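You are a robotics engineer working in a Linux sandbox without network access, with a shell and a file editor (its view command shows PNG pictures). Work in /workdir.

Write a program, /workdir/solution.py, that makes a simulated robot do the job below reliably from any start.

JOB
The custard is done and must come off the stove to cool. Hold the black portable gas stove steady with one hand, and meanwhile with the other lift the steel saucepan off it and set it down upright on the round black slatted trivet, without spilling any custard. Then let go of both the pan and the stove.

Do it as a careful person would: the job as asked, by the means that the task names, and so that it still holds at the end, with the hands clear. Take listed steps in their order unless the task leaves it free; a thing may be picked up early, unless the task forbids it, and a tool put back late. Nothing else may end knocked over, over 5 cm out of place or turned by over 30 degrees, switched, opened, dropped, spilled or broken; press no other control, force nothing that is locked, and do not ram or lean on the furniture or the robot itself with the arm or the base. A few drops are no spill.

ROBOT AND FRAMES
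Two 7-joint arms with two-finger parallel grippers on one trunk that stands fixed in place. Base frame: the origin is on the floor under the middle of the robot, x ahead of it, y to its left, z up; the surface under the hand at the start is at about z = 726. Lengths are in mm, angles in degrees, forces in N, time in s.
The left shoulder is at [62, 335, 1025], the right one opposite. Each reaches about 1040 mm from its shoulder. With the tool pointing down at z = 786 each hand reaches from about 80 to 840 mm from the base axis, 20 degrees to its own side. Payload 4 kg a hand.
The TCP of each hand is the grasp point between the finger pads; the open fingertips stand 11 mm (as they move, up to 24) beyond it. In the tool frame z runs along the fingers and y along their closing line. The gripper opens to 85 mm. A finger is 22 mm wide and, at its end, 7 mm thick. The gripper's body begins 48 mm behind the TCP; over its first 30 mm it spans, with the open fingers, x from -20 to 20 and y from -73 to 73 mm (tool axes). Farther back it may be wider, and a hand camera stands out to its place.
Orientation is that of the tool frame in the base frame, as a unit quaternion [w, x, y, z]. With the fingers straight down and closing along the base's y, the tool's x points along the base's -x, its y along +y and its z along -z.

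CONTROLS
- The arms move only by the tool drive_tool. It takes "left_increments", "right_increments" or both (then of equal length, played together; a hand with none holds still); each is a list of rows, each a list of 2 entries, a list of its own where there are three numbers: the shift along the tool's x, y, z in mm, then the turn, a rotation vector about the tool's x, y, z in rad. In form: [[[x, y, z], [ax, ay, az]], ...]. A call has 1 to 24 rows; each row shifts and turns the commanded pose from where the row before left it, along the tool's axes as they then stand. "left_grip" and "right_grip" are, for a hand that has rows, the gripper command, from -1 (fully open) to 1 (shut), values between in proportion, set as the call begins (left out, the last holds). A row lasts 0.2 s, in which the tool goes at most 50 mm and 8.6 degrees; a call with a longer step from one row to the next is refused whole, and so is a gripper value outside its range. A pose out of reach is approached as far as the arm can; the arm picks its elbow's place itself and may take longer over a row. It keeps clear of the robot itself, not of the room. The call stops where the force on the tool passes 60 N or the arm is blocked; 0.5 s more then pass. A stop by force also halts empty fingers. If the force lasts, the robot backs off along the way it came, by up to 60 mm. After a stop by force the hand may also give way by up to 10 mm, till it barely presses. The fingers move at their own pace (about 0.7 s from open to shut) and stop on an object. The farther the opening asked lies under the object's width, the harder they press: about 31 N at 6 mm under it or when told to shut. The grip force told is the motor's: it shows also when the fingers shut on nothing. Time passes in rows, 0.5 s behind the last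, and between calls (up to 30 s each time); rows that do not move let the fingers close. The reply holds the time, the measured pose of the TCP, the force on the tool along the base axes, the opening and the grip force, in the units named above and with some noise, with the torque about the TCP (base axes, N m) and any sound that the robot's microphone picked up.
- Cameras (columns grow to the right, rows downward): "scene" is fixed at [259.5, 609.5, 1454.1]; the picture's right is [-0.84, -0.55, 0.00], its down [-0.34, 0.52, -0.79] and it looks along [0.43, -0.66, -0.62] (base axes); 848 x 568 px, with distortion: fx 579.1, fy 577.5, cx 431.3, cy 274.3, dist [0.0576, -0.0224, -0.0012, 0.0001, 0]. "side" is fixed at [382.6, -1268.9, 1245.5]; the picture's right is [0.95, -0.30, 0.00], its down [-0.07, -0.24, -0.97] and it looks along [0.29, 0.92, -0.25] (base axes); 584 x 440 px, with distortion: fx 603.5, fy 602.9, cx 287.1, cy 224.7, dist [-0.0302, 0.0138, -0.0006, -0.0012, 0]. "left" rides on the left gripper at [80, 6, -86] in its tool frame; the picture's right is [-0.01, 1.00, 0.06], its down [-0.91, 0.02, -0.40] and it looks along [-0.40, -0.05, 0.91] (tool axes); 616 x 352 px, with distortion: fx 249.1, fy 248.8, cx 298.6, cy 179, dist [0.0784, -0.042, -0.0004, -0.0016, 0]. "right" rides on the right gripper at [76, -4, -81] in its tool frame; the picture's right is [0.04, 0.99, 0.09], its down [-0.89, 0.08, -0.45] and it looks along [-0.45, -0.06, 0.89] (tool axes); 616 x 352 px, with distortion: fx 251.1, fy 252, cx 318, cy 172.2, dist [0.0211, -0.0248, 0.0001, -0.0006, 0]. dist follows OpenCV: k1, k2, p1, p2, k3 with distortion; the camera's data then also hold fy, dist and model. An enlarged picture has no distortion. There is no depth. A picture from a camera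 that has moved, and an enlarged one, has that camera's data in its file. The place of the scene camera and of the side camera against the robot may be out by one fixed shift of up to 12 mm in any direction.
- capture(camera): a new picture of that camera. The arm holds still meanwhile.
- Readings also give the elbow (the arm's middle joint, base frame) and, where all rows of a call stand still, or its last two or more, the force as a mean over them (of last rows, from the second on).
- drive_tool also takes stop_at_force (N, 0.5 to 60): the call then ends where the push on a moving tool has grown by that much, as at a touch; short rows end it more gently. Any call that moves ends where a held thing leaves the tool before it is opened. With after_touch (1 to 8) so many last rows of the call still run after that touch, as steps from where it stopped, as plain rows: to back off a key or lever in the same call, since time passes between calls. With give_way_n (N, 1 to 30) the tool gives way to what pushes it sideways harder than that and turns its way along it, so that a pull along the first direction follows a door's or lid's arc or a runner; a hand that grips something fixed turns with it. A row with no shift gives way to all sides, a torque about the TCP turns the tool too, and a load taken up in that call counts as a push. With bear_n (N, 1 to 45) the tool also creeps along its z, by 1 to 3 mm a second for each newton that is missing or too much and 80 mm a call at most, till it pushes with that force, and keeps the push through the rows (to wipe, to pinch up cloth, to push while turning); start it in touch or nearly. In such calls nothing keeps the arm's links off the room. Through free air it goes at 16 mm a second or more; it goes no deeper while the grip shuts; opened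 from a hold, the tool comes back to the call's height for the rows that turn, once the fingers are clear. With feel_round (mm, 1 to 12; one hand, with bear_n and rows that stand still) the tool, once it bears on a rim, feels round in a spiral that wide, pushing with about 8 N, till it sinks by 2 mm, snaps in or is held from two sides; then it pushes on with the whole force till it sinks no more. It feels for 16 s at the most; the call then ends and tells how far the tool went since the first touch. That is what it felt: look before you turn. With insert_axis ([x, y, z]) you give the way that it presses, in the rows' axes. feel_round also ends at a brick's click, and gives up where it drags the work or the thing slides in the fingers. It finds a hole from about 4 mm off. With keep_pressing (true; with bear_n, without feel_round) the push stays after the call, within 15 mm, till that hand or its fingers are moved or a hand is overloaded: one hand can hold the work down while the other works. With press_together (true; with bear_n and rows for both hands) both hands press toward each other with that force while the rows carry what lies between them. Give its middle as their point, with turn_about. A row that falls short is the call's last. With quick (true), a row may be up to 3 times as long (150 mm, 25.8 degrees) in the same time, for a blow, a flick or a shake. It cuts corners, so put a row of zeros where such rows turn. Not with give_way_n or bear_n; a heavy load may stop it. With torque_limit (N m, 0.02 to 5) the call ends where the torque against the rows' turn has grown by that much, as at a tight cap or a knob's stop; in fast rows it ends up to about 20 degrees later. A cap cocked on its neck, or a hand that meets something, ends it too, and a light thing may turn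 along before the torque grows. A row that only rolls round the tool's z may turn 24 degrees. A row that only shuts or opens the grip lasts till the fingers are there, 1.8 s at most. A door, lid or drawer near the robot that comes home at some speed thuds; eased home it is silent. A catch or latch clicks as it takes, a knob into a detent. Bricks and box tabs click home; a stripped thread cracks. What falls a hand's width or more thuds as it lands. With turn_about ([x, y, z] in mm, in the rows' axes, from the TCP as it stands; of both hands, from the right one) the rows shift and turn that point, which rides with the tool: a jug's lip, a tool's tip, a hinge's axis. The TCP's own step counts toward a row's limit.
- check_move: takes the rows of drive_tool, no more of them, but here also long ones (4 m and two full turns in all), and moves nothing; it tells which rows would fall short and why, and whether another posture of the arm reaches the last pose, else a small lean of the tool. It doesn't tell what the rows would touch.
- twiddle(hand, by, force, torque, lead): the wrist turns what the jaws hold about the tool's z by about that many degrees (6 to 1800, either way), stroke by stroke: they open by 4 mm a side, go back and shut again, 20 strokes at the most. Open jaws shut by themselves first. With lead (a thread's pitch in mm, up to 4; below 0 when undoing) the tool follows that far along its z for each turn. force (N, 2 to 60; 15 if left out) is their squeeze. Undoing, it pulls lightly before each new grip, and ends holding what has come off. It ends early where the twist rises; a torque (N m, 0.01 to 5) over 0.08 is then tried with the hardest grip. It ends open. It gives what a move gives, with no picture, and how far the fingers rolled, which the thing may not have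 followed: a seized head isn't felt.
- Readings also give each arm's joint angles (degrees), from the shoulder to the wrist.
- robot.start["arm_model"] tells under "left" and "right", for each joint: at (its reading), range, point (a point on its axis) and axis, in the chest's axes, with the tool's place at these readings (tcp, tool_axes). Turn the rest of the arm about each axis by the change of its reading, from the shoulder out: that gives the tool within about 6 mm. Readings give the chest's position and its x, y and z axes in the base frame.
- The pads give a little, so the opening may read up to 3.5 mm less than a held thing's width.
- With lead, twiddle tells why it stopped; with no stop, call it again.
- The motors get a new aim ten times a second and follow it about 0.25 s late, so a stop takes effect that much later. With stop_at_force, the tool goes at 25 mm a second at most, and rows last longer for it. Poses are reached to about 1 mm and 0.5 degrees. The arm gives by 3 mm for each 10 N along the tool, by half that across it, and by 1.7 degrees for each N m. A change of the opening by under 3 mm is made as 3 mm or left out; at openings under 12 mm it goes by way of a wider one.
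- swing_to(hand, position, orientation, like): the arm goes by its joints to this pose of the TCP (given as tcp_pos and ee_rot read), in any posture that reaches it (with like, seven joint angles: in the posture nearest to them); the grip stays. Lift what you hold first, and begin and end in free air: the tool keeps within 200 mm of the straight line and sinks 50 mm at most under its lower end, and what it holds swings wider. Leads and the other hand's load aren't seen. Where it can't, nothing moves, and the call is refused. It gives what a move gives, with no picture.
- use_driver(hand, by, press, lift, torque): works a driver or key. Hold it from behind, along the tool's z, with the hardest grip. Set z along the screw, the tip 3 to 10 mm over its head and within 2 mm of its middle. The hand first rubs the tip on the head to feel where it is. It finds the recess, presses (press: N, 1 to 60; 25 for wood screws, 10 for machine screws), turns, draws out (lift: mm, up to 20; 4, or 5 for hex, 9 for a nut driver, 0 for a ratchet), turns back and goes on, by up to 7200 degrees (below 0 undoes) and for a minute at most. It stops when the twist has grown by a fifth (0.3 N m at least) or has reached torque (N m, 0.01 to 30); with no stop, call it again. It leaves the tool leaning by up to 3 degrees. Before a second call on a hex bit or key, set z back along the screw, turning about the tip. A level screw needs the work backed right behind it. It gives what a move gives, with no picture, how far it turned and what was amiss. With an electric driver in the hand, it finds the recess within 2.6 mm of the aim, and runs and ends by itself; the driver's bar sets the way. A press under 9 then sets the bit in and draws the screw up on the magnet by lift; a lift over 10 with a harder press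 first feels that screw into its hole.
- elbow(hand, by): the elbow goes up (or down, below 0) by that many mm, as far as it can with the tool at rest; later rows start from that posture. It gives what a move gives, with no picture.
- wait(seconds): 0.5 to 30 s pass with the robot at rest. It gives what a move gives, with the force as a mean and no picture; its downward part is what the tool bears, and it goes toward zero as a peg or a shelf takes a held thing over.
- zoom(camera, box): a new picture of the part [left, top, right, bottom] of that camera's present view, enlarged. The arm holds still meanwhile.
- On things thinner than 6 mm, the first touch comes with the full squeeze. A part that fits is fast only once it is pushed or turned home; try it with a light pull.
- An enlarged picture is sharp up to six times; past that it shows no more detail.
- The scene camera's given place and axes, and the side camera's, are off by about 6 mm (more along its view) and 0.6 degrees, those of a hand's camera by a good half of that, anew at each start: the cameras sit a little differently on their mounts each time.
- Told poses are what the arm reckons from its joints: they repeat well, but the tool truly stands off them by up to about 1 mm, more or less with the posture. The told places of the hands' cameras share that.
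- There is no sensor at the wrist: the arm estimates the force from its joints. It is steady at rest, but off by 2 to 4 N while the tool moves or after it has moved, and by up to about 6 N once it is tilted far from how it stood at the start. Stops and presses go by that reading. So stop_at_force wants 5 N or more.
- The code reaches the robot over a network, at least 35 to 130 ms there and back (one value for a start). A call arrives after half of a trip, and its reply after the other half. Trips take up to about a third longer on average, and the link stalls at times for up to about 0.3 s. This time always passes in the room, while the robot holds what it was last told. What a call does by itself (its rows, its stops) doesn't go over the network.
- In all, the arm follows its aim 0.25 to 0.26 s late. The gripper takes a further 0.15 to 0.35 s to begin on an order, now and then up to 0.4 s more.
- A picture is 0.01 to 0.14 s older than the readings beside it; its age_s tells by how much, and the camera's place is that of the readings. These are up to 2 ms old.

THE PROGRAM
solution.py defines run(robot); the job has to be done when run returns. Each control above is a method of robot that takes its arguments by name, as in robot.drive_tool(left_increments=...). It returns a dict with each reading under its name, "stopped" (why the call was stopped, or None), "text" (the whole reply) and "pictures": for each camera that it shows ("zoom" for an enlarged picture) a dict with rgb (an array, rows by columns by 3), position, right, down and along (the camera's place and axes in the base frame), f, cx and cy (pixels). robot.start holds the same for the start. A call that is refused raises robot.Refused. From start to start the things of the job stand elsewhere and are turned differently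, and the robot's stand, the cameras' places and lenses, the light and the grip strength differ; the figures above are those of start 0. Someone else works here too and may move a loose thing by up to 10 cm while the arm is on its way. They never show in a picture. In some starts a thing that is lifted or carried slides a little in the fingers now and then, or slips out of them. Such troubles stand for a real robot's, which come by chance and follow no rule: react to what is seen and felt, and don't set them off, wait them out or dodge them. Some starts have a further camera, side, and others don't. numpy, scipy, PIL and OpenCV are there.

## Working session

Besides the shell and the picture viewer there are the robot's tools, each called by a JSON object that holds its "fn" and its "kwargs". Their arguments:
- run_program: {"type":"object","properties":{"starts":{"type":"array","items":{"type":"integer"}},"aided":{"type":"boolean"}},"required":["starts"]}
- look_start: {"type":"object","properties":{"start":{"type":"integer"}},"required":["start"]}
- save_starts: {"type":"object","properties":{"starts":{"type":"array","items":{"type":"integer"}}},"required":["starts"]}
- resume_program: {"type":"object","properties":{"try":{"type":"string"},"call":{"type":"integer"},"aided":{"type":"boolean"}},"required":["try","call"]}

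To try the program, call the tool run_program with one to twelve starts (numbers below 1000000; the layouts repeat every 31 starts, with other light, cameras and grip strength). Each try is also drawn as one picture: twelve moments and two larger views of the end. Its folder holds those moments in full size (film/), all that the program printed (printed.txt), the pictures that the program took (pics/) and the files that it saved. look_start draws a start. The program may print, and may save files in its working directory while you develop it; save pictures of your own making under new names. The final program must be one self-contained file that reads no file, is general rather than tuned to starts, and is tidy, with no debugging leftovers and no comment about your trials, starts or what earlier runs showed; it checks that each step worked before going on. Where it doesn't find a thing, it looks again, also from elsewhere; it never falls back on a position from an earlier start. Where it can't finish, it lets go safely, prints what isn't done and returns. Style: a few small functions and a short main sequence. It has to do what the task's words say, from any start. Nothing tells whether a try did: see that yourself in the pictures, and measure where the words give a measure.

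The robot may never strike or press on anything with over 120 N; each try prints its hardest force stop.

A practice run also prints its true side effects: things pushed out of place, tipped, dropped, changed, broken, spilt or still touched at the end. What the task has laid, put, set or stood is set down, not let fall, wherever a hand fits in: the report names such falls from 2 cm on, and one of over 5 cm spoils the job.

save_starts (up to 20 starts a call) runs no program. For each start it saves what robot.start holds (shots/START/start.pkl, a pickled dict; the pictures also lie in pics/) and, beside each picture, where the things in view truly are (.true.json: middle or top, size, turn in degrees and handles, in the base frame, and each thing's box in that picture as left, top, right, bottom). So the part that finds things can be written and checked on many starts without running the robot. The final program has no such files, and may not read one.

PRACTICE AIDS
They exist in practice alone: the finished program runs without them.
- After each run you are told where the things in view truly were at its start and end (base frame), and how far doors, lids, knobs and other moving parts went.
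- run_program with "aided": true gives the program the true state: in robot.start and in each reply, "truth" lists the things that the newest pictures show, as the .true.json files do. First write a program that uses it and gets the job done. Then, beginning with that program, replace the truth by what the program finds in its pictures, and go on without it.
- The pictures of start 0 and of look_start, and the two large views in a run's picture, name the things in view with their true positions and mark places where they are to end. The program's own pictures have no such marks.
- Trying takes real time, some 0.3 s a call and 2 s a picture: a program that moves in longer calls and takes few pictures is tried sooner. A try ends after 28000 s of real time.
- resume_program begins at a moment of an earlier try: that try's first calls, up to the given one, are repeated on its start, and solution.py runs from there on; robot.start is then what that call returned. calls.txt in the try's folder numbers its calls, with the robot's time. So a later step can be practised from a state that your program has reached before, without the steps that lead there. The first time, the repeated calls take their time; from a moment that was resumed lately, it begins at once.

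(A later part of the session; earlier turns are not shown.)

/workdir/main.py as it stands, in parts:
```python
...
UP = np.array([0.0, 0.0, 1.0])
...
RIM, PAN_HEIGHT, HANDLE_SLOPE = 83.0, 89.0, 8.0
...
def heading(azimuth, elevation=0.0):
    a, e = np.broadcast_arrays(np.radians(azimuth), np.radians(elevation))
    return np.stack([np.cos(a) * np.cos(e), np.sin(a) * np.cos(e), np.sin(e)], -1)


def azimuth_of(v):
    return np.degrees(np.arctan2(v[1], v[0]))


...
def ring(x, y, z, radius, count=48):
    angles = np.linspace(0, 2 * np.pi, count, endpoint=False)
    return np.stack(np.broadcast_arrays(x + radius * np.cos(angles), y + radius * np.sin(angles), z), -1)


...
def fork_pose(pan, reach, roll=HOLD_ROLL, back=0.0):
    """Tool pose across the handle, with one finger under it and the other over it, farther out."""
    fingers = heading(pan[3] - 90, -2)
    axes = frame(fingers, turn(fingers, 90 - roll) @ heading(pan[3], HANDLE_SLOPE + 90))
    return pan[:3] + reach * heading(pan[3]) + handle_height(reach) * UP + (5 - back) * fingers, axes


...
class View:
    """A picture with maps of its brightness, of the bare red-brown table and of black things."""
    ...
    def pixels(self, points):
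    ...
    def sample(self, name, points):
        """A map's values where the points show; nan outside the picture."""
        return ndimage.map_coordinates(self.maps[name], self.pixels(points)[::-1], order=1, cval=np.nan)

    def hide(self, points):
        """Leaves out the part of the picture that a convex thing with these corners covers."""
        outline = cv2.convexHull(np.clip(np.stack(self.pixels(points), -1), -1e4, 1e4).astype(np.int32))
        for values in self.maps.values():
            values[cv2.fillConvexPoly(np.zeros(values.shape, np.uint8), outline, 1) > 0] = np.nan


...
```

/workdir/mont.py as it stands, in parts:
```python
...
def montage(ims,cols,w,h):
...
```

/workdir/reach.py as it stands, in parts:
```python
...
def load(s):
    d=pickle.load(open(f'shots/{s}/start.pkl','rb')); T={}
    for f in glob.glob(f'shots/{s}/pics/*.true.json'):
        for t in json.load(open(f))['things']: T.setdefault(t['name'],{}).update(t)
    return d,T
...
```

```bash
cd /workdir && cat dbg.py ed.py && cat runs/014_start0/log.txt && ls runs runs/014_start0 runs/014_start0/film
```

```text
# ---- practice-only tracing, appended to main.py
import pickle as _pk, traceback as _tb
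np.set_printoptions(precision=2,suppress=True,linewidth=250)
_f=open('log.txt','w'); _pics=[]; _T={}; _T0={}; _S={}
def _log(*a): print(*a,file=_f,flush=True)
class _R:
    def __init__(s,r):
        s._r=r; s.start=r.start; s.Refused=r.Refused; s._t(r.start)
    def _t(s,o):
        for t in o.get('truth',[]):
            _T.setdefault(t['name'],{}).update(t)
            for k,v in t.items(): _T0.setdefault(t['name'],{}).setdefault(k,v)
    def __getattr__(s,n):
        def call(**k):
            try: o=getattr(s._r,n)(**k)
            except s.Refused as e: _log('  REFUSED',n,e); raise
            s._t(o)
            if n in('capture','zoom'): _pics.append((_S.get('step'),list(o['pictures'].values())[0],{a:dict(b) for a,b in _T.items()},_S['left'].aim if 'left' in _S else None))
            elif n=='check_move': _log('  check',o.get('left hand would fall short','ok')[:90])
            else:
                h=k.get('hand') or ('right' if 'right_increments' in k else 'left')
                _log('  .',n[:5],h[0],o['time'],np.round(o[h+'_tcp_pos'],1),'F',o[h+'_wrist_force'],'op',o[h+'_opening'],o[h+'_finger_force'],'q',np.round(o[h+'_joint angles']).astype(int),'RF',o['right_wrist_force'][2],'STOP '+o['stopped'][:75] if o['stopped'] else '','OOR' if any('reach' in x for x in o) and n!='elbow' else '')
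            return o
        return call
def _pan(T):
    P=T['saucepan']; c=np.array(P['centre'])-heading(P['yaw'])*(P['size'][0]-P['size'][1])/2; c[2]=P['handles'][0][2]-.7
    return np.r_[c,P['yaw']]
def _wrap(n):
    fn=globals()[n]
    def g(*a,**k):
        if not n.startswith(('fit','spot')): _S['step']=n; _log('>',n)
        for x in a:
            if isinstance(x,PanHand): _S['left']=x
        r=fn(*a,**k)
        try:
            if n.startswith('fit') or n in('plan_grip','pan_still_there','see_trivet','bears_pan'): _log(' =',n,*([np.round(x,2) for x in r] if isinstance(r,tuple) else [r]))
            if n=='find_stove': _S['scene']=r
            if n=='plan_way': _log(' = goal',r[0],to_polar(r[0])[3],len(r[1]))
            if 'saucepan' in _T:
                if n=='hold_stove':
                    s=a[1]; S=_T['portable gas stove']; kk=S['size'][0]/346.3
                    _log('ERR hold uv',((a[0].pose()[0]-S['centre'])@turn(UP,S['yaw']))[:2]/kk,'size %.3f'%(s.size/kk),'table %.1f'%(s.table-S['centre'][2]+S['size'][2]/2),'rim',s.rim-_pan(_T)[:3])
                if n=='find_trivet': _log('ERR trivet',a[1].trivet[:2]-np.array(_T['trivet'].get('top',_T['trivet'].get('centre')))[:2])
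                if n=='find_pan': _log('ERR pan',r-_pan(_T),'depth %.1f'%((fork_pose(r,160)[0]-fork_pose(_pan(_T),160)[0])@heading(r[3]-90)))
                if n=='check_pan': _log('ERR final',_pan(_T)[:2]-np.array(_T['trivet'].get('centre',_T['trivet'].get('top')))[:2],'tilt',_T['saucepan'].get('tilt'))
        except Exception: _log(_tb.format_exc())
        return r
    globals()[n]=g
for _n in 'find_stove hold_stove find_trivet find_pan plan_grip turn_handle pan_still_there grip_pan bears_pan see_trivet plan_way set_pan_down check_pan let_go fit_rim fit_handle fit_stove fit_trivet'.split():
    if _n in globals(): _wrap(_n)
_run=run
def run(robot):
    try: _run(_R(robot))
    finally:
        s=_S.get('scene'); _pk.dump({'pics':_pics,'T0':_T0,'scene':{k:v for k,v in vars(s).items() if k not in('views','room')} if s else None},open('views.pkl','wb'))
def edit(*pairs,path='/workdir/main.py'):
    s=open(path).read()
    for a,b in pairs:
        assert s.count(a)==1,(s.count(a),a)
        s=s.replace(a,b)
    open(path,'w').write(s)
    open('/workdir/solution.py','w').write(open('/workdir/main.py').read()+open('/workdir/dbg.py').read())
> find_stove
  . swing r 8.8 [ 599.3 -239.9 1184.2] F [-0.2, -0.2, -1.5] op 85.3 0.0 q [ 14   6  -1  87  12  50 -19] RF -1.5  
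  . swing r 10.5 [ 678.9 -288.8 1119.7] F [-1.0, 0.1, -1.4] op 85.3 0.0 q [ 5 22  0 73  3 56 -6] RF -1.4  
 = fit_rim [ 771.28 -220.12  912.29   83.  ] 0.71
 = fit_stove [ 768.75 -264.77  791.33  -84.38] 0.77
> hold_stove
  . drive r 13.1 [ 678.5 -288.5 1119.4] F [0.6, 0.2, -1.4] op 0.0 16.8 q [ 5 22  0 73  3 57 -6] RF -1.4  
  . swing r 19.6 [ 562.8 -314.4 1062.8] F [0.6, -1.2, -1.5] op 0.0 16.8 q [ -37   27  -44   80    2   70 -121] RF -1.5  
  . drive r 21.9 [ 653.5 -314.2  865. ] F [0.1, -0.5, -1.1] op 0.0 16.7 q [ -27   49  -36   80   11   49 -121] RF -1.1  
  . wait l 23.0 [ 449.2   98.2 1125.8] F [-0.1, 1.3, 0.5] op 85.3 0.1 q [ 18  21 -21  68   7  93 143] RF -0.9  
  . drive r 26.0 [ 652.8 -314.4  835.4] F [0.4, -1.4, 0.5] op 0.0 16.9 q [ -27   51  -34   82   11   45 -121] RF 0.5 STOP stopped in row 12 (right hand): the force on the tool changed by as much as 
  . drive r 27.8 [ 653.1 -314.1  835.4] F [-5.8, -3.8, 12.4] op 0.0 21.0 q [ -26   51  -34   81   11   45 -121] RF 12.4  
  . wait l 28.9 [ 448.8   98.3 1126. ] F [0.0, 1.4, 0.9] op 85.3 0.0 q [ 18  21 -21  68   7  93 143] RF 12.5  
ERR hold uv [  35.55 -121.04] size 0.975 table 1.9 rim [-3.83 -0.83 -2.87]
> find_trivet
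  . swing l 34.8 [ 370.7  480.1 1187.1] F [0.4, 2.8, 1.0] op 85.3 0.0 q [-40 -13   3  99 -20  73  45] RF 12.2  
  . swing l 40.7 [ 370.4  130.  1186.9] F [0.3, 3.9, -0.2] op 85.3 0.1 q [ 47  -8  -3  95  22  75 -53] RF 12.1  
  . swing l 44.9 [ 750.8  450.4 1187.2] F [0.3, 3.9, 0.3] op 85.3 0.0 q [-13  38  -1  34  -6  80  12] RF 12.0  
 = fit_trivet [683.56 260.56 744.49] 0.73
  . swing l 49.2 [ 594.5  320.3 1131.8] F [1.3, 4.7, 1.2] op 85.3 0.1 q [ 0 10 -2 87  1 54 -2] RF 11.8  
 = fit_trivet [686.76 262.89 744.49] 0.63
ERR trivet [-3.24  2.89]
> find_pan
  . swing l 52.3 [ 679.5  -46.6 1140.1] F [-0.1, 4.7, 0.1] op 85.3 0.0 q [ 36  37   0  46  13  66 -23] RF 11.9  
 = fit_rim [ 771.1  -218.76  924.08   83.  ] 0.69
 = fit_handle 75.95 0.4
ERR pan [-2.99  0.18 -1.37 -0.05] depth -2.8
> plan_grip
 = plan_grip 144.71 0
> grip_pan
  . drive l 54.7 [ 678.7  -46.1 1140.2] F [0.7, 3.9, 0.1] op 72.4 0.0 q [ 36  37   0  46  13  66 -23] RF 12.0  
  . swing l 60.1 [ 757.2  -68.3 1122. ] F [3.3, 9.2, 2.2] op 72.4 0.1 q [ 78  66  81  92   9 -25 -21] RF 11.9  
  . drive l 66.3 [756.8 -68.1 982.7] F [4.1, 7.4, 2.3] op 72.4 0.1 q [ 78  86  82  94  -7 -30 -24] RF 12.0  
> pan_still_there
 = fit_rim [ 777.29 -218.24  920.93   82.26] 0.16
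 = pan_still_there True
  . drive l 69.5 [757.1 -68.  922.2] F [4.2, 8.8, 3.3] op 72.4 0.1 q [ 78  94  81  93 -16 -30 -24] RF 11.9  
  . wait l 70.7 [757.2 -67.9 922.4] F [4.2, 9.0, 3.3] op 72.4 0.1 q [ 78  94  81  93 -16 -30 -24] RF 11.8  
  . drive l 73.5 [810.5 -80.8 920. ] F [3.8, 9.6, 3.2] op 72.4 0.2 q [ 71  96  83  81 -16 -25 -23] RF 11.9  
  . drive l 74.9 [811.  -81.3 921.1] F [3.6, 8.7, 2.4] op 72.4 0.0 q [ 71  93  79  81 -20 -26 -28] RF 11.8  
  . drive l 77.5 [810.3 -82.5 920.7] F [2.2, 8.8, 2.8] op 55.1 0.0 q [ 71  93  79  81 -20 -26 -28] RF 11.8 STOP stopped in row 3 (left hand): the held thing left the tool; the commanded p 
  . wait l 78.6 [810.1 -81.7 920.3] F [6.3, 10.7, 2.4] op 46.1 16.2 q [ 71  94  80  81 -21 -26 -27] RF 11.7  
  . drive l 81.3 [730.9 -58.5 923. ] F [3.7, 8.2, 2.0] op 54.7 1.7 q [ 84 103  95  80 -33  14 -30] RF 12.1 STOP stopped in row 11 (left hand): the held thing left the tool; the commanded  
  . drive l 83.5 [731.5 -59.  920.9] F [5.7, 7.3, 0.5] op 46.4 1.5 q [ 84 104  96  80 -33  14 -31] RF 12.1 STOP stopped in row 3 (left hand): the held thing left the tool; the commanded p 
  . drive l 84.7 [731.4 -58.1 920.1] F [5.6, 6.9, 1.9] op 46.1 17.2 q [ 84 104  95  80 -33  14 -31] RF 12.2  
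  . drive l 88.5 [731.5 -58.3 949.9] F [3.2, 8.4, -10.2] op 46.1 17.1 q [ 85  98  94  82 -32  12 -28] RF 12.2  
> bears_pan
  . wait l 89.6 [731.5 -57.6 950.1] F [4.0, 8.4, -11.2] op 46.1 16.7 q [ 85  98  94  82 -32  12 -28] RF 12.4  
 = bears_pan True
  . drive l 94.2 [ 732.4  -55.3 1107.2] F [2.9, 7.5, -11.1] op 46.1 17.1 q [ 84  79  93  80 -24  14 -17] RF 12.2  
> set_pan_down
  . drive l 99.2 [ 703.    92.7 1105. ] F [4.4, 9.2, -10.1] op 46.1 17.2 q [ 51  46  63 118  28 -78 -12] RF 12.1  
  . elbow l 101.4 [ 702.9   92.8 1104.5] F [4.5, 9.3, -10.7] op 46.1 17.4 q [ 25  33  20 116  29 -64  14] RF 12.1  
> plan_way
  check ok
 = goal [686.76 262.89 831.73  71.89] 78.0 2
  . drive l 105.9 [ 691.8  276.5 1102.1] F [4.2, 9.3, -11.8] op 46.1 17.0 q [  5  31  25 122  43 -74  10] RF 12.1  
  . drive l 109.8 [ 633.4  436.2 1099.5] F [2.8, 7.9, -10.7] op 46.8 20.1 q [-11  32  34 126  56 -87   7] RF 11.8  
  . drive l 113.3 [632.7 434.9 964.2] F [4.8, 9.7, -10.3] op 47.2 18.8 q [ -15   54   28  127   49 -104   23] RF 12.2  
> bears_pan
  . wait l 114.4 [632.6 434.3 963.4] F [3.8, 9.8, -10.9] op 47.2 18.9 q [ -15   54   28  127   49 -104   22] RF 12.1  
 = bears_pan True
> see_trivet
 = fit_trivet [765.27 337.92 744.49] 0.03
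 = see_trivet None
  . wait l 115.7 [632.6 434.3 963.3] F [4.1, 9.7, -11.0] op 47.2 18.7 q [ -15   54   28  127   49 -104   22] RF 12.1  
  . drive l 118.7 [737.4 400.  962.1] F [2.8, 8.6, -10.5] op 47.2 18.5 q [ -8  55  23 112  38 -88  16] RF 12.2  
  . drive l 122.7 [737.2 398.1 850.7] F [3.2, 8.1, -11.5] op 47.5 19.8 q [ -8  71  21 107  32 -96  21] RF 12.1  
  . drive l 126.4 [737.3 398.1 831.2] F [3.8, 9.3, -6.5] op 47.5 19.5 q [ -9  74  20 105  32 -97  21] RF 11.9 STOP stopped in row 15 (left hand): the force on the tool changed by as much as  
  . drive l 128.8 [737.2 397.5 829.2] F [4.3, 8.5, 2.9] op 72.4 0.1 q [ -9  74  20 105  32 -97  22] RF 11.9  
  . drive l 130.2 [737.7 397.3 829.7] F [5.4, 8.6, 2.0] op 72.4 0.1 q [ -6  75  24 105  29 -99  33] RF 11.6  
  . drive l 132.2 [684.3 415.1 831.2] F [4.7, 8.9, 2.3] op 72.4 0.0 q [ -10   75   25  113   34 -107   37] RF 11.5  
  . drive l 134.8 [ 685.4  413.6 1101.5] F [4.9, 9.0, 2.6] op 72.4 0.1 q [ -3  35  36 119  50 -83  17] RF 11.5  
> check_pan
  . swing l 142.6 [ 617.7  263.  1139.7] F [1.2, 4.0, 0.8] op 72.4 0.0 q [ 11  14   3  81   4  57 -10] RF 11.6  
 = fit_rim [706.45 244.37 832.7   83.54] 0.57
ERR final [ 21.11 -16.06] tilt 0
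> let_go
  . drive r 144.3 [ 654.6 -312.9  888.5] F [-0.8, -0.5, -2.0] op 0.0 17.3 q [ -26   46  -35   78    8   52 -120] RF -2.0  
  . drive r 146.0 [ 553.9 -313.5  968.5] F [0.3, 0.3, -1.8] op 0.0 17.1 q [ -37   30  -41   93    2   54 -118] RF -1.8  
runs:
002_start2
002_start6
003_start16
004_start0
004_start12
004_start17
005_start0
005_start17
006_start0
006_start18
007_start13
007_start9
008_start0
008_start1
008_start13
008_start14
008_start18
008_start19
008_start2
008_start3
008_start5
008_start6
008_start8
008_start9
009_start18
010_start18
011_start14
011_start19
011_start2
011_start8
012_start1
012_start14
012_start2
012_start6
012_start8
013_start0
014_start0

runs/014_start0:
calls.txt
film
film.png
log.txt
pics
printed.txt
solution.py
views.pkl

runs/014_start0/film:
00_0s.png
01_20s.png
02_35s.png
03_41s.png
04_55s.png
05_66s.png
06_79s.png
07_94s.png
08_110s.png
09_116s.png
10_130s.png
11_146s.png
```

```bash
cd /workdir && sed -n 320,345p main.py; cat runs/014_start0/printed.txt; ls runs/014_start0/pics; cat mont.py
```

```text
        self.swing((camera - axes @ [80, 0, -85], axes))
        return self.view()

    def close_up(self, view, middle, radius):
        columns, rows = view.pixels(ring(*middle, radius))
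        height, width = view.picture["rgb"].shape[:2]
        box = np.clip([columns.min(), rows.min(), columns.max(), rows.max()], [0, 0, 30, 30],
                      [width - 30, height - 30, width, height])
        return View(self.robot.zoom(camera=self.hand, box=box.astype(int).tolist())["pictures"]["zoom"])


class PanHand(Arm):
    """The left arm, which takes the handle between its fingers as in a fork."""
    reach = None  # how far from the pan's middle the fingers are round the handle, while they are
    rest = None  # while the pan is in the air, the pose in which it can be set down

    def pan(self):
        yaw = azimuth_of(self.aim[1][:, 2]) + 90
        return np.r_[self.aim[0] - fork_pose(np.array([0, 0, 0, yaw]), self.reach)[0], yaw]

    def carry(self, goal, step=12.0):
        """Takes the pan to a pose, easing in and out so that the custard stays calm."""
        for _ in range(12):
            start = self.pan()
            rows = 3 + int(max(np.linalg.norm((goal - start)[:3]) / step, abs(goal - start)[3] / 2.5))
            legs = 1 + (rows - 1) // 24
The pan stands on the trivet.
000_left.json
000_left.png
000_right.json
000_right.png
000_scene.json
000_scene.png
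000_side.json
000_side.png
003_right.json
003_right.png
005_right.json
005_right.png
006_zoom.json
006_zoom.png
018_left.json
018_left.png
021_left.json
021_left.png
023_left.json
023_left.png
026_left.json
026_left.png
027_zoom.json
027_zoom.png
029_left.json
029_left.png
030_zoom.json
030_zoom.png
037_left.json
037_left.png
063_left.json
063_left.png
077_left.json
077_left.png
078_zoom.json
078_zoom.png
import cv2,numpy as np,sys
def montage(ims,cols,w,h):
    out=[]
    for name,im in ims:
        s=min(w/im.shape[1],h/im.shape[0])
        r=cv2.resize(im,None,fx=s,fy=s,interpolation=cv2.INTER_AREA if s<1 else cv2.INTER_CUBIC)
        c=np.zeros((h,w,3),np.uint8); c[:r.shape[0],:r.shape[1]]=r[:h,:w]
        cv2.putText(c,str(name),(5,20),0,0.6,(0,255,255),2); out.append(c)
    while len(out)%cols: out.append(np.zeros((h,w,3),np.uint8))
    return np.vstack([np.hstack(out[i:i+cols]) for i in range(0,len(out),cols)])
if __name__=='__main__':
    cam=sys.argv[1]; ss=sys.argv[3:]
    cv2.imwrite(sys.argv[2],montage([(s,cv2.imread(f'shots/{s}/pics/000_{cam}.png')) for s in ss],3,660,440))
```

View /workdir/runs/014_start0/film.png

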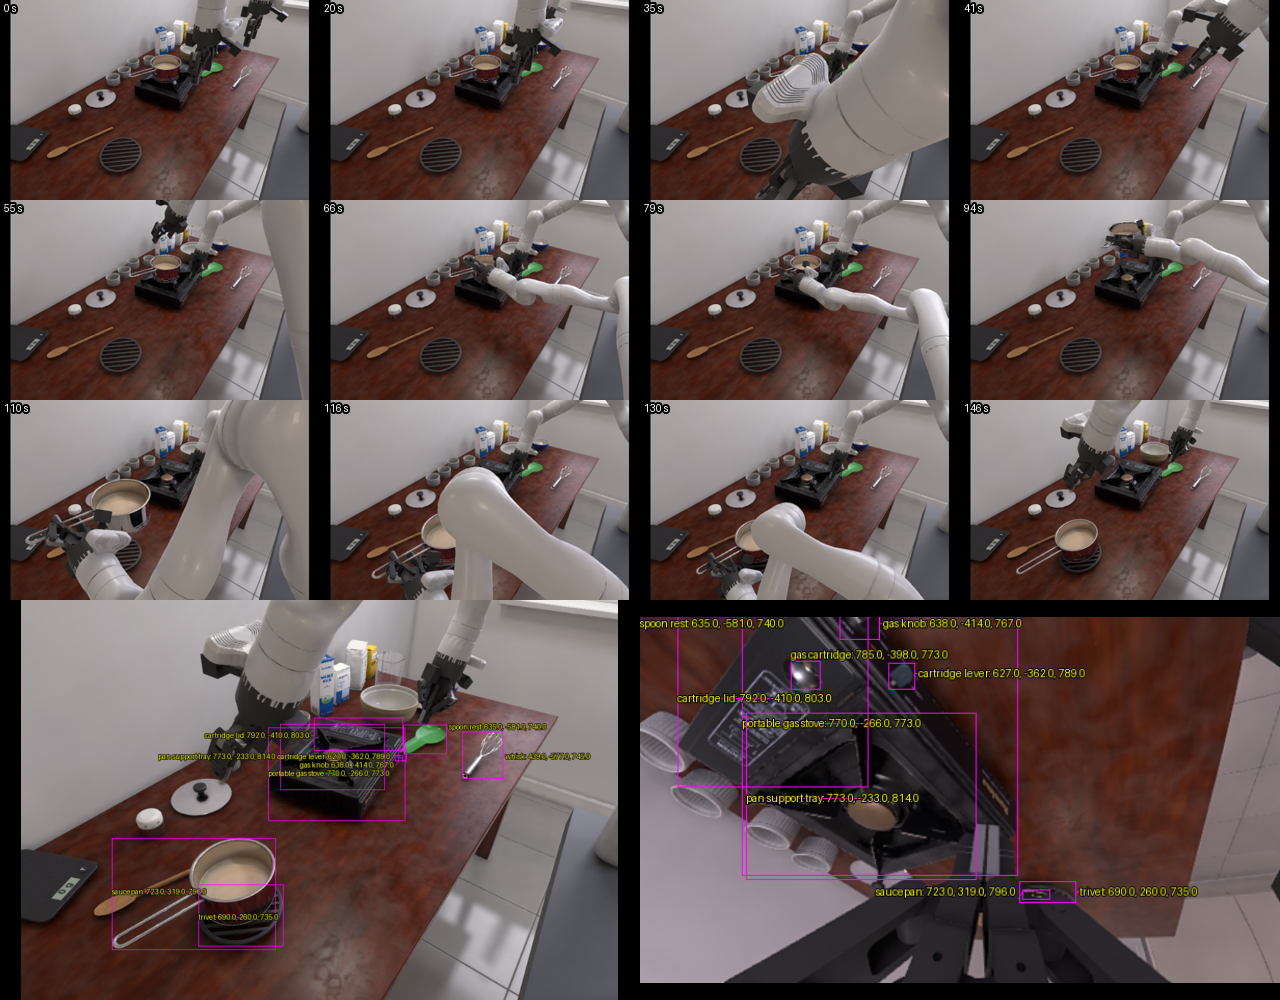

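```bash
cd /workdir && python -c "
from mont import *
d='runs/014_start0/'
cv2.imwrite('v/m.png',montage([(n,cv2.imread(d+n)) for n in ['pics/037_left.png','pics/063_left.png','pics/077_left.png','pics/078_zoom.png','film/07_94s.png','film/08_110s.png']],2,760,440))"; grep -n "held thing" runs/*/calls.txt | head; grep -c "held thing" runs/*/log.txt
```

```text
runs/009_start18/log.txt:0
runs/011_start14/log.txt:1
runs/011_start19/log.txt:0
runs/011_start2/log.txt:0
runs/011_start8/log.txt:1
runs/012_start1/log.txt:1
runs/012_start14/log.txt:1
runs/012_start2/log.txt:0
runs/012_start6/log.txt:0
runs/012_start8/log.txt:1
runs/013_start0/log.txt:0
runs/014_start0/log.txt:3
```

View /workdir/v/m.png

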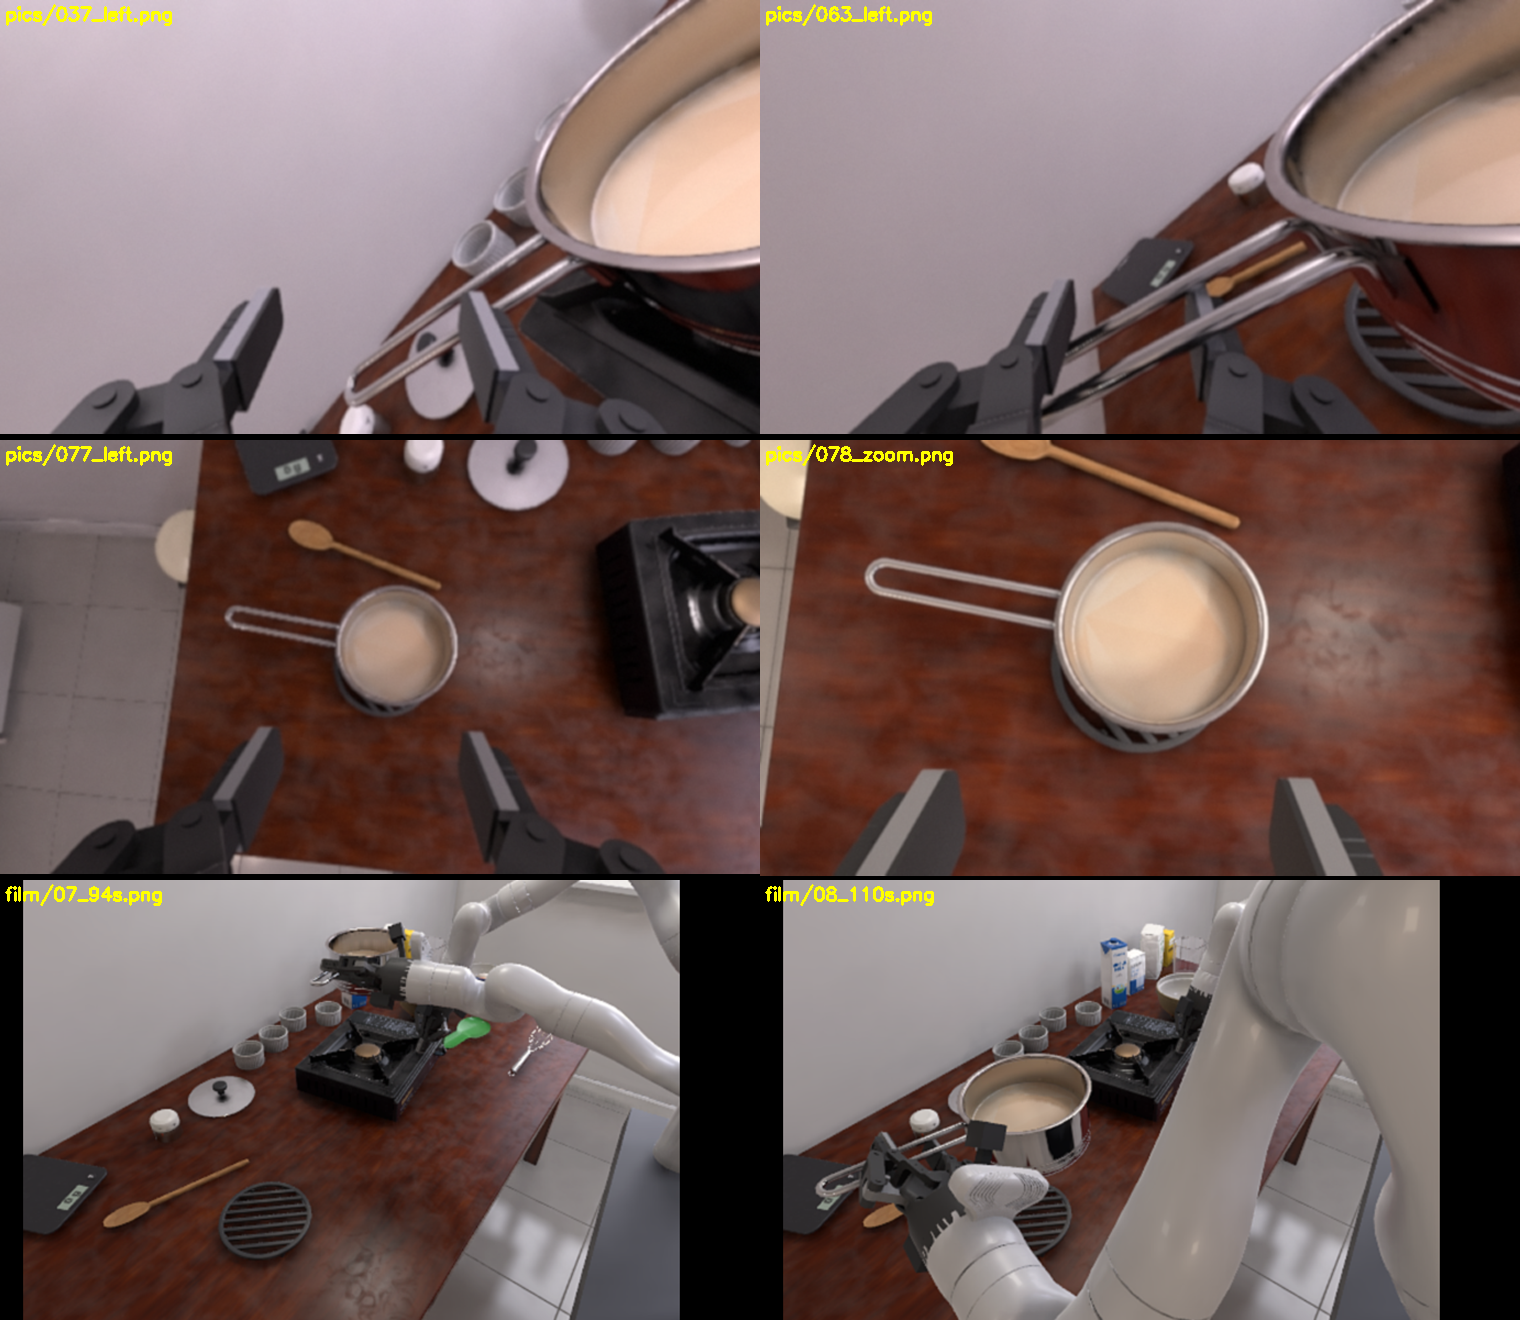

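```bash
cd /workdir && cat > t6.py <<'E'
import pickle,sys
from main import *
np.set_printoptions(precision=2,suppress=True,linewidth=200)
d=pickle.load(open(sys.argv[1]+'/views.pkl','rb'))
for step,p,T,aim in d['pics']:
    print(step,T.get('saucepan'), aim[0] if aim else None)
E
python t6.py runs/014_start0 | cut -c1-330 | tail -6; grep -h -B2 -A2 "held thing" runs/012_start1/log.txt runs/012_start14/log.txt runs/012_start8/log.txt | cut -c1-260; sed -n 40,50p runs/014_start0/calls.txt | cut -c1-400
```

```text
find_pan {'name': 'saucepan', 'centre': [792.0, -147.0, 885.0], 'size': [317.0, 165.0, 105.0], 'yaw': 76.0, 'tilt': 0, 'foot_top_z': [833.0, 938.0], 'handles': [[811.0, -68.0, 923.0]]} [ 679.7   -46.19 1139.57]
find_pan {'name': 'saucepan', 'centre': [792.0, -147.0, 885.0], 'size': [317.0, 165.0, 105.0], 'yaw': 76.0, 'tilt': 0, 'foot_top_z': [833.0, 938.0], 'handles': [[811.0, -68.0, 923.0]]} [ 679.7   -46.19 1139.57]
pan_still_there {'name': 'saucepan', 'centre': [792.0, -147.0, 885.0], 'size': [317.0, 165.0, 105.0], 'yaw': 76.0, 'tilt': 0, 'foot_top_z': [833.0, 938.0], 'handles': [[811.0, -68.0, 923.0]]} [757.29 -68.06 981.93]
see_trivet {'name': 'saucepan', 'centre': [614.0, 359.0, 927.0], 'size': [317.0, 165.0, 105.0], 'yaw': 79.0, 'tilt': 2, 'foot_top_z': [870.0, 985.0], 'handles': [[630.0, 439.0, 964.0]]} [631.94 433.07 970.81]
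check_pan {'name': 'saucepan', 'centre': [723.0, 319.0, 796.0], 'size': [317.0, 165.0, 105.0], 'yaw': 81.0, 'tilt': 0, 'foot_top_z': [743.0, 848.0], 'handles': [[736.0, 399.0, 834.0]]} [ 618.    262.89 1139.57]
check_pan {'name': 'saucepan', 'centre': [723.0, 319.0, 796.0], 'size': [317.0, 165.0, 105.0], 'yaw': 81.0, 'tilt': 0, 'foot_top_z': [743.0, 848.0], 'handles': [[736.0, 399.0, 834.0]]} [ 618.    262.89 1139.57]
touch dz [-0.  -0.5 -1.6] [ 10.6  54.6  17.5  65.4 141.3 -60.1  89.7]
pre      p [802.  72. 919.] lag -0.0 F [-0.4, 2.5, -1.3] op 72.3 0.0 q [ 65  90  75  99 -15 -45 -18] t2 30.5 RF 11.9
grip   STOP stopped in row 3 (left hand): the held thing left the tool;   p [862.  62. 917.] lag 0.0 F [2.2, 2.1, -1.8] op 45.2 14.9 q [ 58  89  72  86 -18 -39 -22] t2 34.3 RF 11.8
plan [ 827.9 -107.4  917.    80. ] [ 827.9 -107.4  919.   101. ] 173.04242424242426 44.924741818766535
turn     p [799.  64. 918.] lag -1.3 F [1.3, 1.6, -4.0] op 46.8 4.1 q [ 74 100  89  85 -42   0 -17] t2 30.3 RF 11.8
--
touch dz [-0.7 -0.4 -1.4] [ 18.9  46.6  31.   82.7 130.6 -59.9 101.5]
pre      p [772.  49. 945.] lag -0.3 F [-2.5, -3.0, -1.8] op 72.4 0.0 q [ 64  83  71 105  -9 -58 -15] t2 30.1 RF 12.3
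grip   STOP stopped in row 3 (left hand): the held thing left the tool;   p [830.  31. 944.] lag 0.0 F [-0.7, -1.1, -1.6] op 49.3 0.1 q [ 58  81  66  92  -9 -51 -20] t2 33.7 RF 12.3
--
touch dz [-0.5 -1.3 -2.3] [ 31.8  50.3  57.2 100.  111.  -67.7 122.3]
pre      p [796. -66. 920.] lag -0.5 F [0.1, 2.0, -1.3] op 72.4 0.1 q [ 55  88  72  86  -1 -72 -19] t2 35.1 RF 10.7
grip   STOP stopped in row 3 (left hand): the held thing left the tool;   p [ 841. -107.  919.] lag 0.0 F [-1.2, 0.4, 1.2] op 46.4 0.8 q [ 51  87  68  72   0 -62 -25] t2 38.4 RF 10.4
40 94.2 s drive_tool
41 99.2 s drive_tool
42 101.4 s elbow
43 101.6 s check_move
44 105.9 s drive_tool
45 109.8 s drive_tool
46 113.3 s drive_tool
47 114.4 s wait
48 114.6 s capture
49 115.7 s wait
50 118.7 s drive_tool
```

```bash
cd /workdir && cat > t6.py <<'E'
import pickle,sys
from main import *
from mont import montage
np.set_printoptions(precision=2,suppress=True,linewidth=200)
d=pickle.load(open(sys.argv[1]+'/views.pkl','rb'))
ims=[]
for step,p,T,aim in d['pics']:
    if step!='see_trivet': continue
    view=View(p); position,axes=aim
    yaw=azimuth_of(axes[:,2])+90
    pan=np.r_[position-fork_pose(np.array([0,0,0,yaw]),144.7)[0],yaw]
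    def show(): return (np.dstack([np.isnan(view.maps['black'])*.5,np.nan_to_num(view.maps['black']),np.nan_to_num(view.maps['table'])])*255).astype(np.uint8)
    ims.append(('raw',show()))
    view.hide(np.vstack([ring(*pan[:3], RIM + 8), ring(*pan[:2], pan[2] - PAN_HEIGHT - 8, RIM)]))
    view.hide(position + np.array([[x, side * y, z] for x in (-14, 14) for side in (-1, 1) for y, z in ((36, 24), (68, -50), (68, -80))]) @ axes.T)
    im=show()
    for u,v in zip(*view.pixels(ring(*d['scene']['trivet'],85))): cv2.circle(im,(int(u),int(v)),1,(255,255,255))
    ims.append(('hid',im))
cv2.imwrite('v/m.png',montage(ims,2,616,352))
E
python t6.py runs/014_start0
```

```text
(no output)
```

View /workdir/v/m.png

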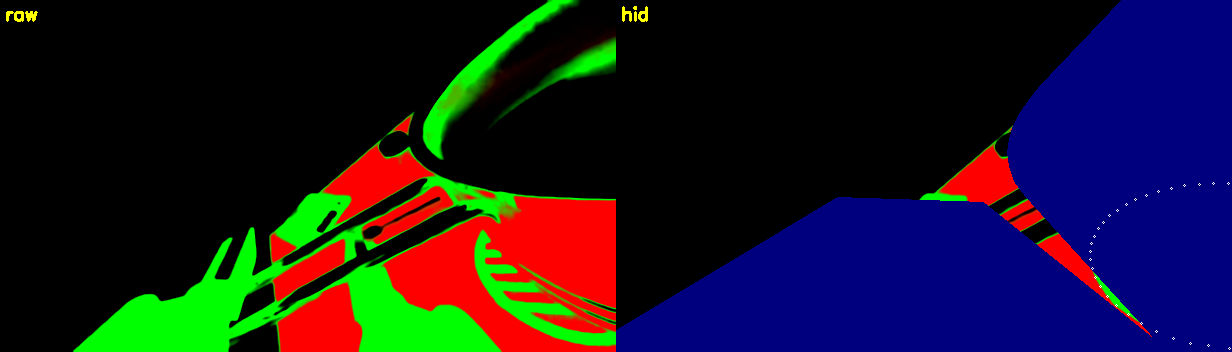

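```bash
cd /workdir && cat > t7.py <<'E'
import pickle,sys
from main import *
from mont import montage
np.set_printoptions(precision=2,suppress=True,linewidth=200)
d=pickle.load(open(sys.argv[1]+'/views.pkl','rb'))
ims=[]
for step,p,T,aim in d['pics']:
    if step!='see_trivet': continue
    position,axes=aim
    yaw=azimuth_of(axes[:,2])+90
    for reach in (146,172):
        view=View(p)
        pan=np.r_[position-fork_pose(np.array([0,0,0,yaw]),reach)[0],yaw]-[0,0,10,0]
        view.hide(np.vstack([ring(*pan[:3], RIM+2), ring(*pan[:2], pan[2] - PAN_HEIGHT, RIM-8)]))
        for side in (-1,1):
            view.hide(position-7*UP + np.array([[x, side * y, z] for x in (-12, 12) for y, z in ((22, 22), (31,22),(33,-18),(22,-18))]) @ axes.T)
            view.hide(position-7*UP + np.array([[x, side * y, z] for x in (-18, 18) for y, z in ((26, -12), (52,-18),(62,-55),(10,-55))]) @ axes.T)
        im=p['rgb'][...,::-1].copy(); im[np.isnan(view.maps['black']),0]=200
        ims.append((reach,im))
        for h in (140,275):
            print('reach',reach,'height',h,'rows: along fingers; cols: along handle -100..200')
            for a in (0,50,100,150,200,250):
                print(a,np.array([np.isfinite(view.sample('black',ring(*(pan[:3]+a*heading(yaw-90)+b*heading(yaw)-(h+89)*UP),88))).mean() for b in range(-100,201,50)]))
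cv2.imwrite('v/m.png',montage(ims,2,616,352))
E
python t7.py runs/014_start0; python - <<'E'
import pickle,numpy as np
for s in range(20):
    st=pickle.load(open(f'/workdir/shots/{s}/start.pkl','rb'))
    print(s,{k:np.round(v['position']).astype(int).tolist() for k,v in st['pictures'].items() if k in('scene','side')})
E
```

```text
reach 146 height 140 rows: along fingers; cols: along handle -100..200
0 [0.   0.   0.02 0.04 0.04 0.   0.  ]
50 [0.   0.   0.08 0.06 0.06 0.15 0.  ]
100 [0.   0.   0.19 0.1  0.12 0.29 0.1 ]
150 [0.   0.   0.25 0.21 0.25 0.42 0.35]
200 [0.   0.   0.25 0.31 0.31 0.46 0.52]
250 [0.   0.   0.25 0.46 0.33 0.5  0.69]
reach 146 height 275 rows: along fingers; cols: along handle -100..200
0 [0. 0. 0. 0. 0. 0. 0.]
50 [0.   0.   0.04 0.06 0.06 0.   0.  ]
100 [0.   0.   0.1  0.06 0.08 0.1  0.  ]
150 [0.   0.   0.12 0.08 0.1  0.21 0.  ]
200 [0.   0.   0.33 0.15 0.19 0.31 0.  ]
250 [0.   0.   0.33 0.25 0.31 0.42 0.17]
reach 172 height 140 rows: along fingers; cols: along handle -100..200
0 [0.   0.   0.1  0.15 0.15 0.1  0.  ]
50 [0.   0.   0.21 0.19 0.19 0.21 0.  ]
100 [0.   0.12 0.35 0.23 0.25 0.35 0.1 ]
150 [0.   0.21 0.44 0.44 0.5  0.5  0.42]
200 [0.   0.29 0.46 0.65 0.75 0.54 0.52]
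250 [0.   0.33 0.54 0.71 0.9  0.56 0.6 ]
reach 172 height 275 rows: along fingers; cols: along handle -100..200
0 [0. 0. 0. 0. 0. 0. 0.]
50 [0.   0.   0.15 0.19 0.15 0.02 0.  ]
100 [0.   0.19 0.23 0.23 0.23 0.19 0.  ]
150 [0.   0.27 0.35 0.27 0.38 0.29 0.  ]
200 [0.02 0.35 0.54 0.5  0.56 0.42 0.1 ]
250 [0.17 0.42 0.58 0.62 0.67 0.5  0.31]
0 {'scene': [260, 610, 1454], 'side': [383, -1269, 1246]}
1 {'scene': [-332, 1718, 2222], 'side': [402, 1313, 1496]}
2 {'scene': [898, -734, 1421], 'side': [820, 944, 1059]}
3 {'scene': [1085, -820, 1992], 'side': [441, 1074, 1096]}
4 {'scene': [261, 877, 1447], 'side': [838, 1357, 1153]}
5 {'scene': [767, -561, 1618], 'side': [818, 694, 1222]}
6 {'scene': [727, 481, 1614], 'side': [946, 1008, 1335]}
7 {'scene': [122, 953, 1766], 'side': [609, 926, 1292]}
8 {'scene': [642, 628, 1577], 'side': [1029, 782, 1081]}
9 {'scene': [105, 1874, 2165], 'side': [-287, 1068, 1174]}
10 {'scene': [-34, 611, 1471], 'side': [660, 1318, 1466]}
11 {'scene': [1023, -408, 1676], 'side': [156, -805, 1167]}
12 {'scene': [549, 763, 1476], 'side': [980, 1209, 1136]}
13 {'scene': [934, 772, 1838], 'side': [381, -1008, 1208]}
14 {'scene': [422, 810, 1596], 'side': [602, 1330, 1362]}
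15 {'scene': [396, 703, 1394], 'side': [-142, 1359, 1398]}
16 {'scene': [184, 910, 1809], 'side': [661, 934, 1266]}
17 {'scene': [577, 667, 1585], 'side': [117, -843, 1205]}
18 {'scene': [692, 580, 1631], 'side': [166, -996, 1108]}
19 {'scene': [450, -712, 1490], 'side': [791, -1237, 1311]}
```

View /workdir/v/m.png

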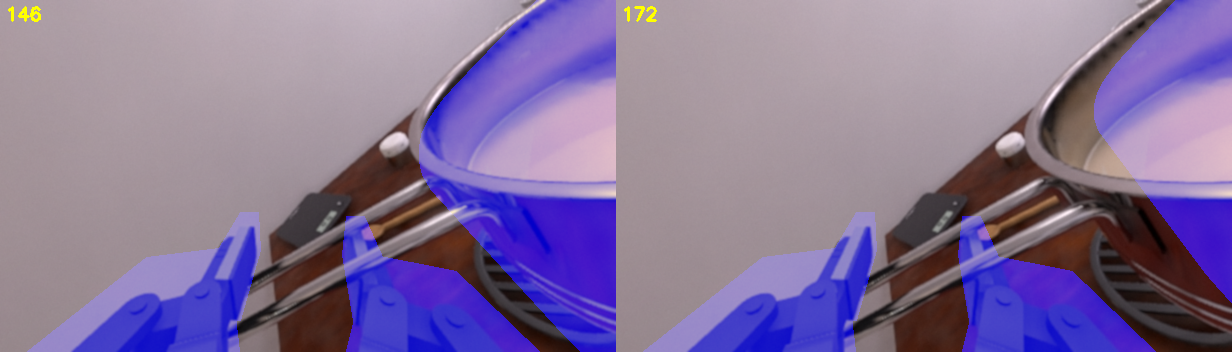

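```bash
cd /workdir && cut -c1-200 runs/011_start19/log.txt | tail -22; cut -c1-200 runs/012_start1/log.txt | tail -22
```

```text
touch dz [ 0.2 -0.8 -1.1] [  5.4  60.1  20.3  53.8 139.7 -66.1  86.1]
pre      p [819.  19. 917.] lag 1.0 F [-1.6, -0.6, 2.2] op 72.4 0.0 q [ 68  91  75  88 -25 -28  -8] t2 32.3 RF 10.7
grip     p [878.  14. 914.] lag -0.0 F [-3.5, 0.5, 1.5] op 45.5 9.0 q [ 60  90  73  75 -31 -25 -11] t2 36.2 RF 10.4
plan [ 857.2 -155.1  914.    84. ] [ 831.6 -139.5  916.   104.7] 169.9151515151515 44.84547811549896
turn     p [792.  25. 914.] lag -1.5 F [-2.1, -1.9, -5.1] op 45.5 9.0 q [ 74 109 104  76 -50  20 -19] t2 31.6 RF 10.6
lift     p [ 792.   25. 1101.] lag 0.3 F [-2.2, -2.2, -13.1] op 45.5 9.7 q [ 74  85 101  77 -46  18  -3] t2 31.9 RF 11.0
hub      p [ 734.  184. 1102.] lag 1.0 F [-1.5, -1.0, -9.7] op 45.5 10.3 q [ 34  40  48 116  30 -73  -4] t2 27.4 RF 10.7
elbow   ['left hand out of reach, approached as far as the arm can'] p [ 734.  185. 1101.] lag -0.0 F [-2.2, -0.4, -12.9] op 46.1 9.9 q [  5  33   5 115  30 -60  19] t2 27.2 RF 11.5
opt [ 99.8  82.  378.7  27.3  30.4] 
over     p [ 751.  413. 1101.] lag 0.1 F [-1.9, -1.3, -12.1] op 47.5 23.1 q [-16  35  10 110  44 -64   9] t2 27.8 RF 12.0
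low      p [750. 413. 850.] lag 0.4 F [-2.8, -2.6, -11.0] op 47.5 22.6 q [-16  70  10 106  34 -89  27] t2 30.8 RF 11.6
dz14     p [751. 412. 839.] lag -0.3 F [-3.2, -0.5, -12.7] op 47.5 22.7 q [-16  71  10 105  34 -89  28] t2 30.9 RF 11.9
dz11     p [752. 413. 837.] lag 0.7 F [-3.7, 0.2, -12.2] op 47.5 22.8 q [-16  71  10 104  34 -89  28] t2 30.9 RF 11.7
dz8      p [751. 413. 834.] lag 0.5 F [-3.1, -0.6, -12.6] op 47.5 23.0 q [-16  72  10 104  34 -89  28] t2 30.9 RF 11.5
dz5      p [751. 413. 830.] lag 0.4 F [-4.5, -0.5, -11.9] op 47.5 22.8 q [-16  72  10 104  34 -89  28] t2 31.0 RF 11.9
dz2      p [752. 413. 827.] lag -0.1 F [-3.3, -1.7, -12.0] op 47.5 22.6 q [-16  73  10 104  34 -90  28] t2 31.0 RF 11.9
dz-1     p [752. 414. 824.] lag -0.1 F [-2.0, -2.4, -12.5] op 47.5 23.0 q [-16  73  10 103  33 -90  28] t2 31.0 RF 11.6
dz-4     p [752. 415. 823.] lag 2.3 F [-1.2, -2.6, -8.1] op 47.2 22.7 q [-16  73   9 103  33 -90  29] t2 31.0 RF 11.3
flat     p [751. 414. 826.] lag 0.7 F [-1.8, -1.6, -7.9] op 47.2 22.8 q [-16  73  10 103  33 -90  29] t2 31.0 RF 11.2
open     p [752. 413. 825.] lag -0.2 F [-2.7, -1.2, 1.7] op 72.0 0.1 q [-14  73  12 103  32 -91  41] t2 31.1 RF 11.1
up       p [708. 425. 976.] lag -0.7 F [-3.3, -1.6, 2.6] op 72.0 0.1 q [-14  51  17 118  39 -87  35] t2 28.0 RF 10.8
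touch dz [-0.  -0.5 -1.6] [ 10.6  54.6  17.5  65.4 141.3 -60.1  89.7]
pre      p [802.  72. 919.] lag -0.0 F [-0.4, 2.5, -1.3] op 72.3 0.0 q [ 65  90  75  99 -15 -45 -18] t2 30.5 RF 11.9
grip   STOP stopped in row 3 (left hand): the held thing left the tool;   p [862.  62. 917.] lag 0.0 F [2.2, 2.1, -1.8] op 45.2 14.9 q [ 58  89  72  86 -18 -39 -22] t2 34.3 RF 11.8
plan [ 827.9 -107.4  917.    80. ] [ 827.9 -107.4  919.   101. ] 173.04242424242426 44.924741818766535
turn     p [799.  64. 918.] lag -1.3 F [1.3, 1.6, -4.0] op 46.8 4.1 q [ 74 100  89  85 -42   0 -17] t2 30.3 RF 11.8
lift     p [ 799.   62. 1104.] lag -0.7 F [-0.8, 1.3, -16.0] op 48.1 19.6 q [ 73  74  87  85 -30   0  -7] t2 30.2 RF 11.0
hub      p [ 741.  208. 1104.] lag 0.1 F [-1.5, 2.4, -16.2] op 48.1 19.4 q [ 37  44  58 116  30 -76 -12] t2 27.1 RF 10.3
elbow   ['left hand out of reach, approached as far as the arm can'] p [ 740.  208. 1105.] lag 1.0 F [-3.1, -0.7, -15.5] op 48.9 21.1 q [  4  32   7 114  32 -60  17] t2 27.4 RF 10.8
opt [ 99.4  74.  328.4  17.6  22.9] 
over     p [ 461.  686. 1106.] lag 1.8 F [-0.5, 1.9, -15.2] op 49.1 22.4 q [-50  29  31 128  67 -91   7] t2 20.7 RF 10.6
low      p [461. 686. 854.] lag 2.0 F [-0.3, -0.1, -14.8] op 49.1 22.6 q [ -66   70    9  123   63 -101   44] t2 23.4 RF 10.7
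dz14     p [461. 686. 843.] lag 1.8 F [-0.3, 2.0, -15.2] op 49.1 22.2 q [ -66   72    9  122   62 -102   46] t2 23.5 RF 10.6
dz11     p [461. 686. 840.] lag 1.9 F [0.1, 1.2, -13.5] op 49.1 22.3 q [ -66   72    9  122   63 -102   46] t2 23.5 RF 10.5
dz8      p [462. 687. 837.] lag 1.9 F [0.1, 1.8, -15.6] op 49.1 22.0 q [ -66   72    9  121   62 -102   47] t2 23.6 RF 10.6
dz5      p [461. 687. 834.] lag 1.8 F [0.4, 1.6, -15.6] op 49.1 21.8 q [ -68   73    7  121   63 -100   48] t2 23.4 RF 10.6
dz2      p [462. 686. 831.] lag 1.9 F [0.2, 1.5, -15.6] op 49.1 22.7 q [ -68   73    7  121   63 -100   48] t2 23.5 RF 10.6
dz-1     p [462. 686. 828.] lag 2.6 F [0.6, 0.2, -13.6] op 49.1 22.2 q [ -68   74    7  121   63 -101   48] t2 23.5 RF 10.5
dz-4     p [462. 687. 827.] lag 4.0 F [0.1, 2.0, -8.8] op 49.1 22.6 q [ -68   74    7  120   63 -100   47] t2 23.5 RF 10.5
flat     p [462. 686. 829.] lag 2.5 F [-0.6, -0.2, -10.5] op 49.1 22.4 q [ -68   74    7  121   63 -100   48] t2 23.5 RF 10.6
open     p [462. 686. 828.] lag 1.2 F [-0.2, 1.5, -0.9] op 72.8 0.2 q [-68  73   6 121  63 -99  63] t2 23.4 RF 11.8
up       p [418. 680. 980.] lag 2.0 F [-0.6, 1.9, -2.2] op 72.8 0.0 q [-75  48   8 132  72 -93  52] t2 20.1 RF 11.7
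```

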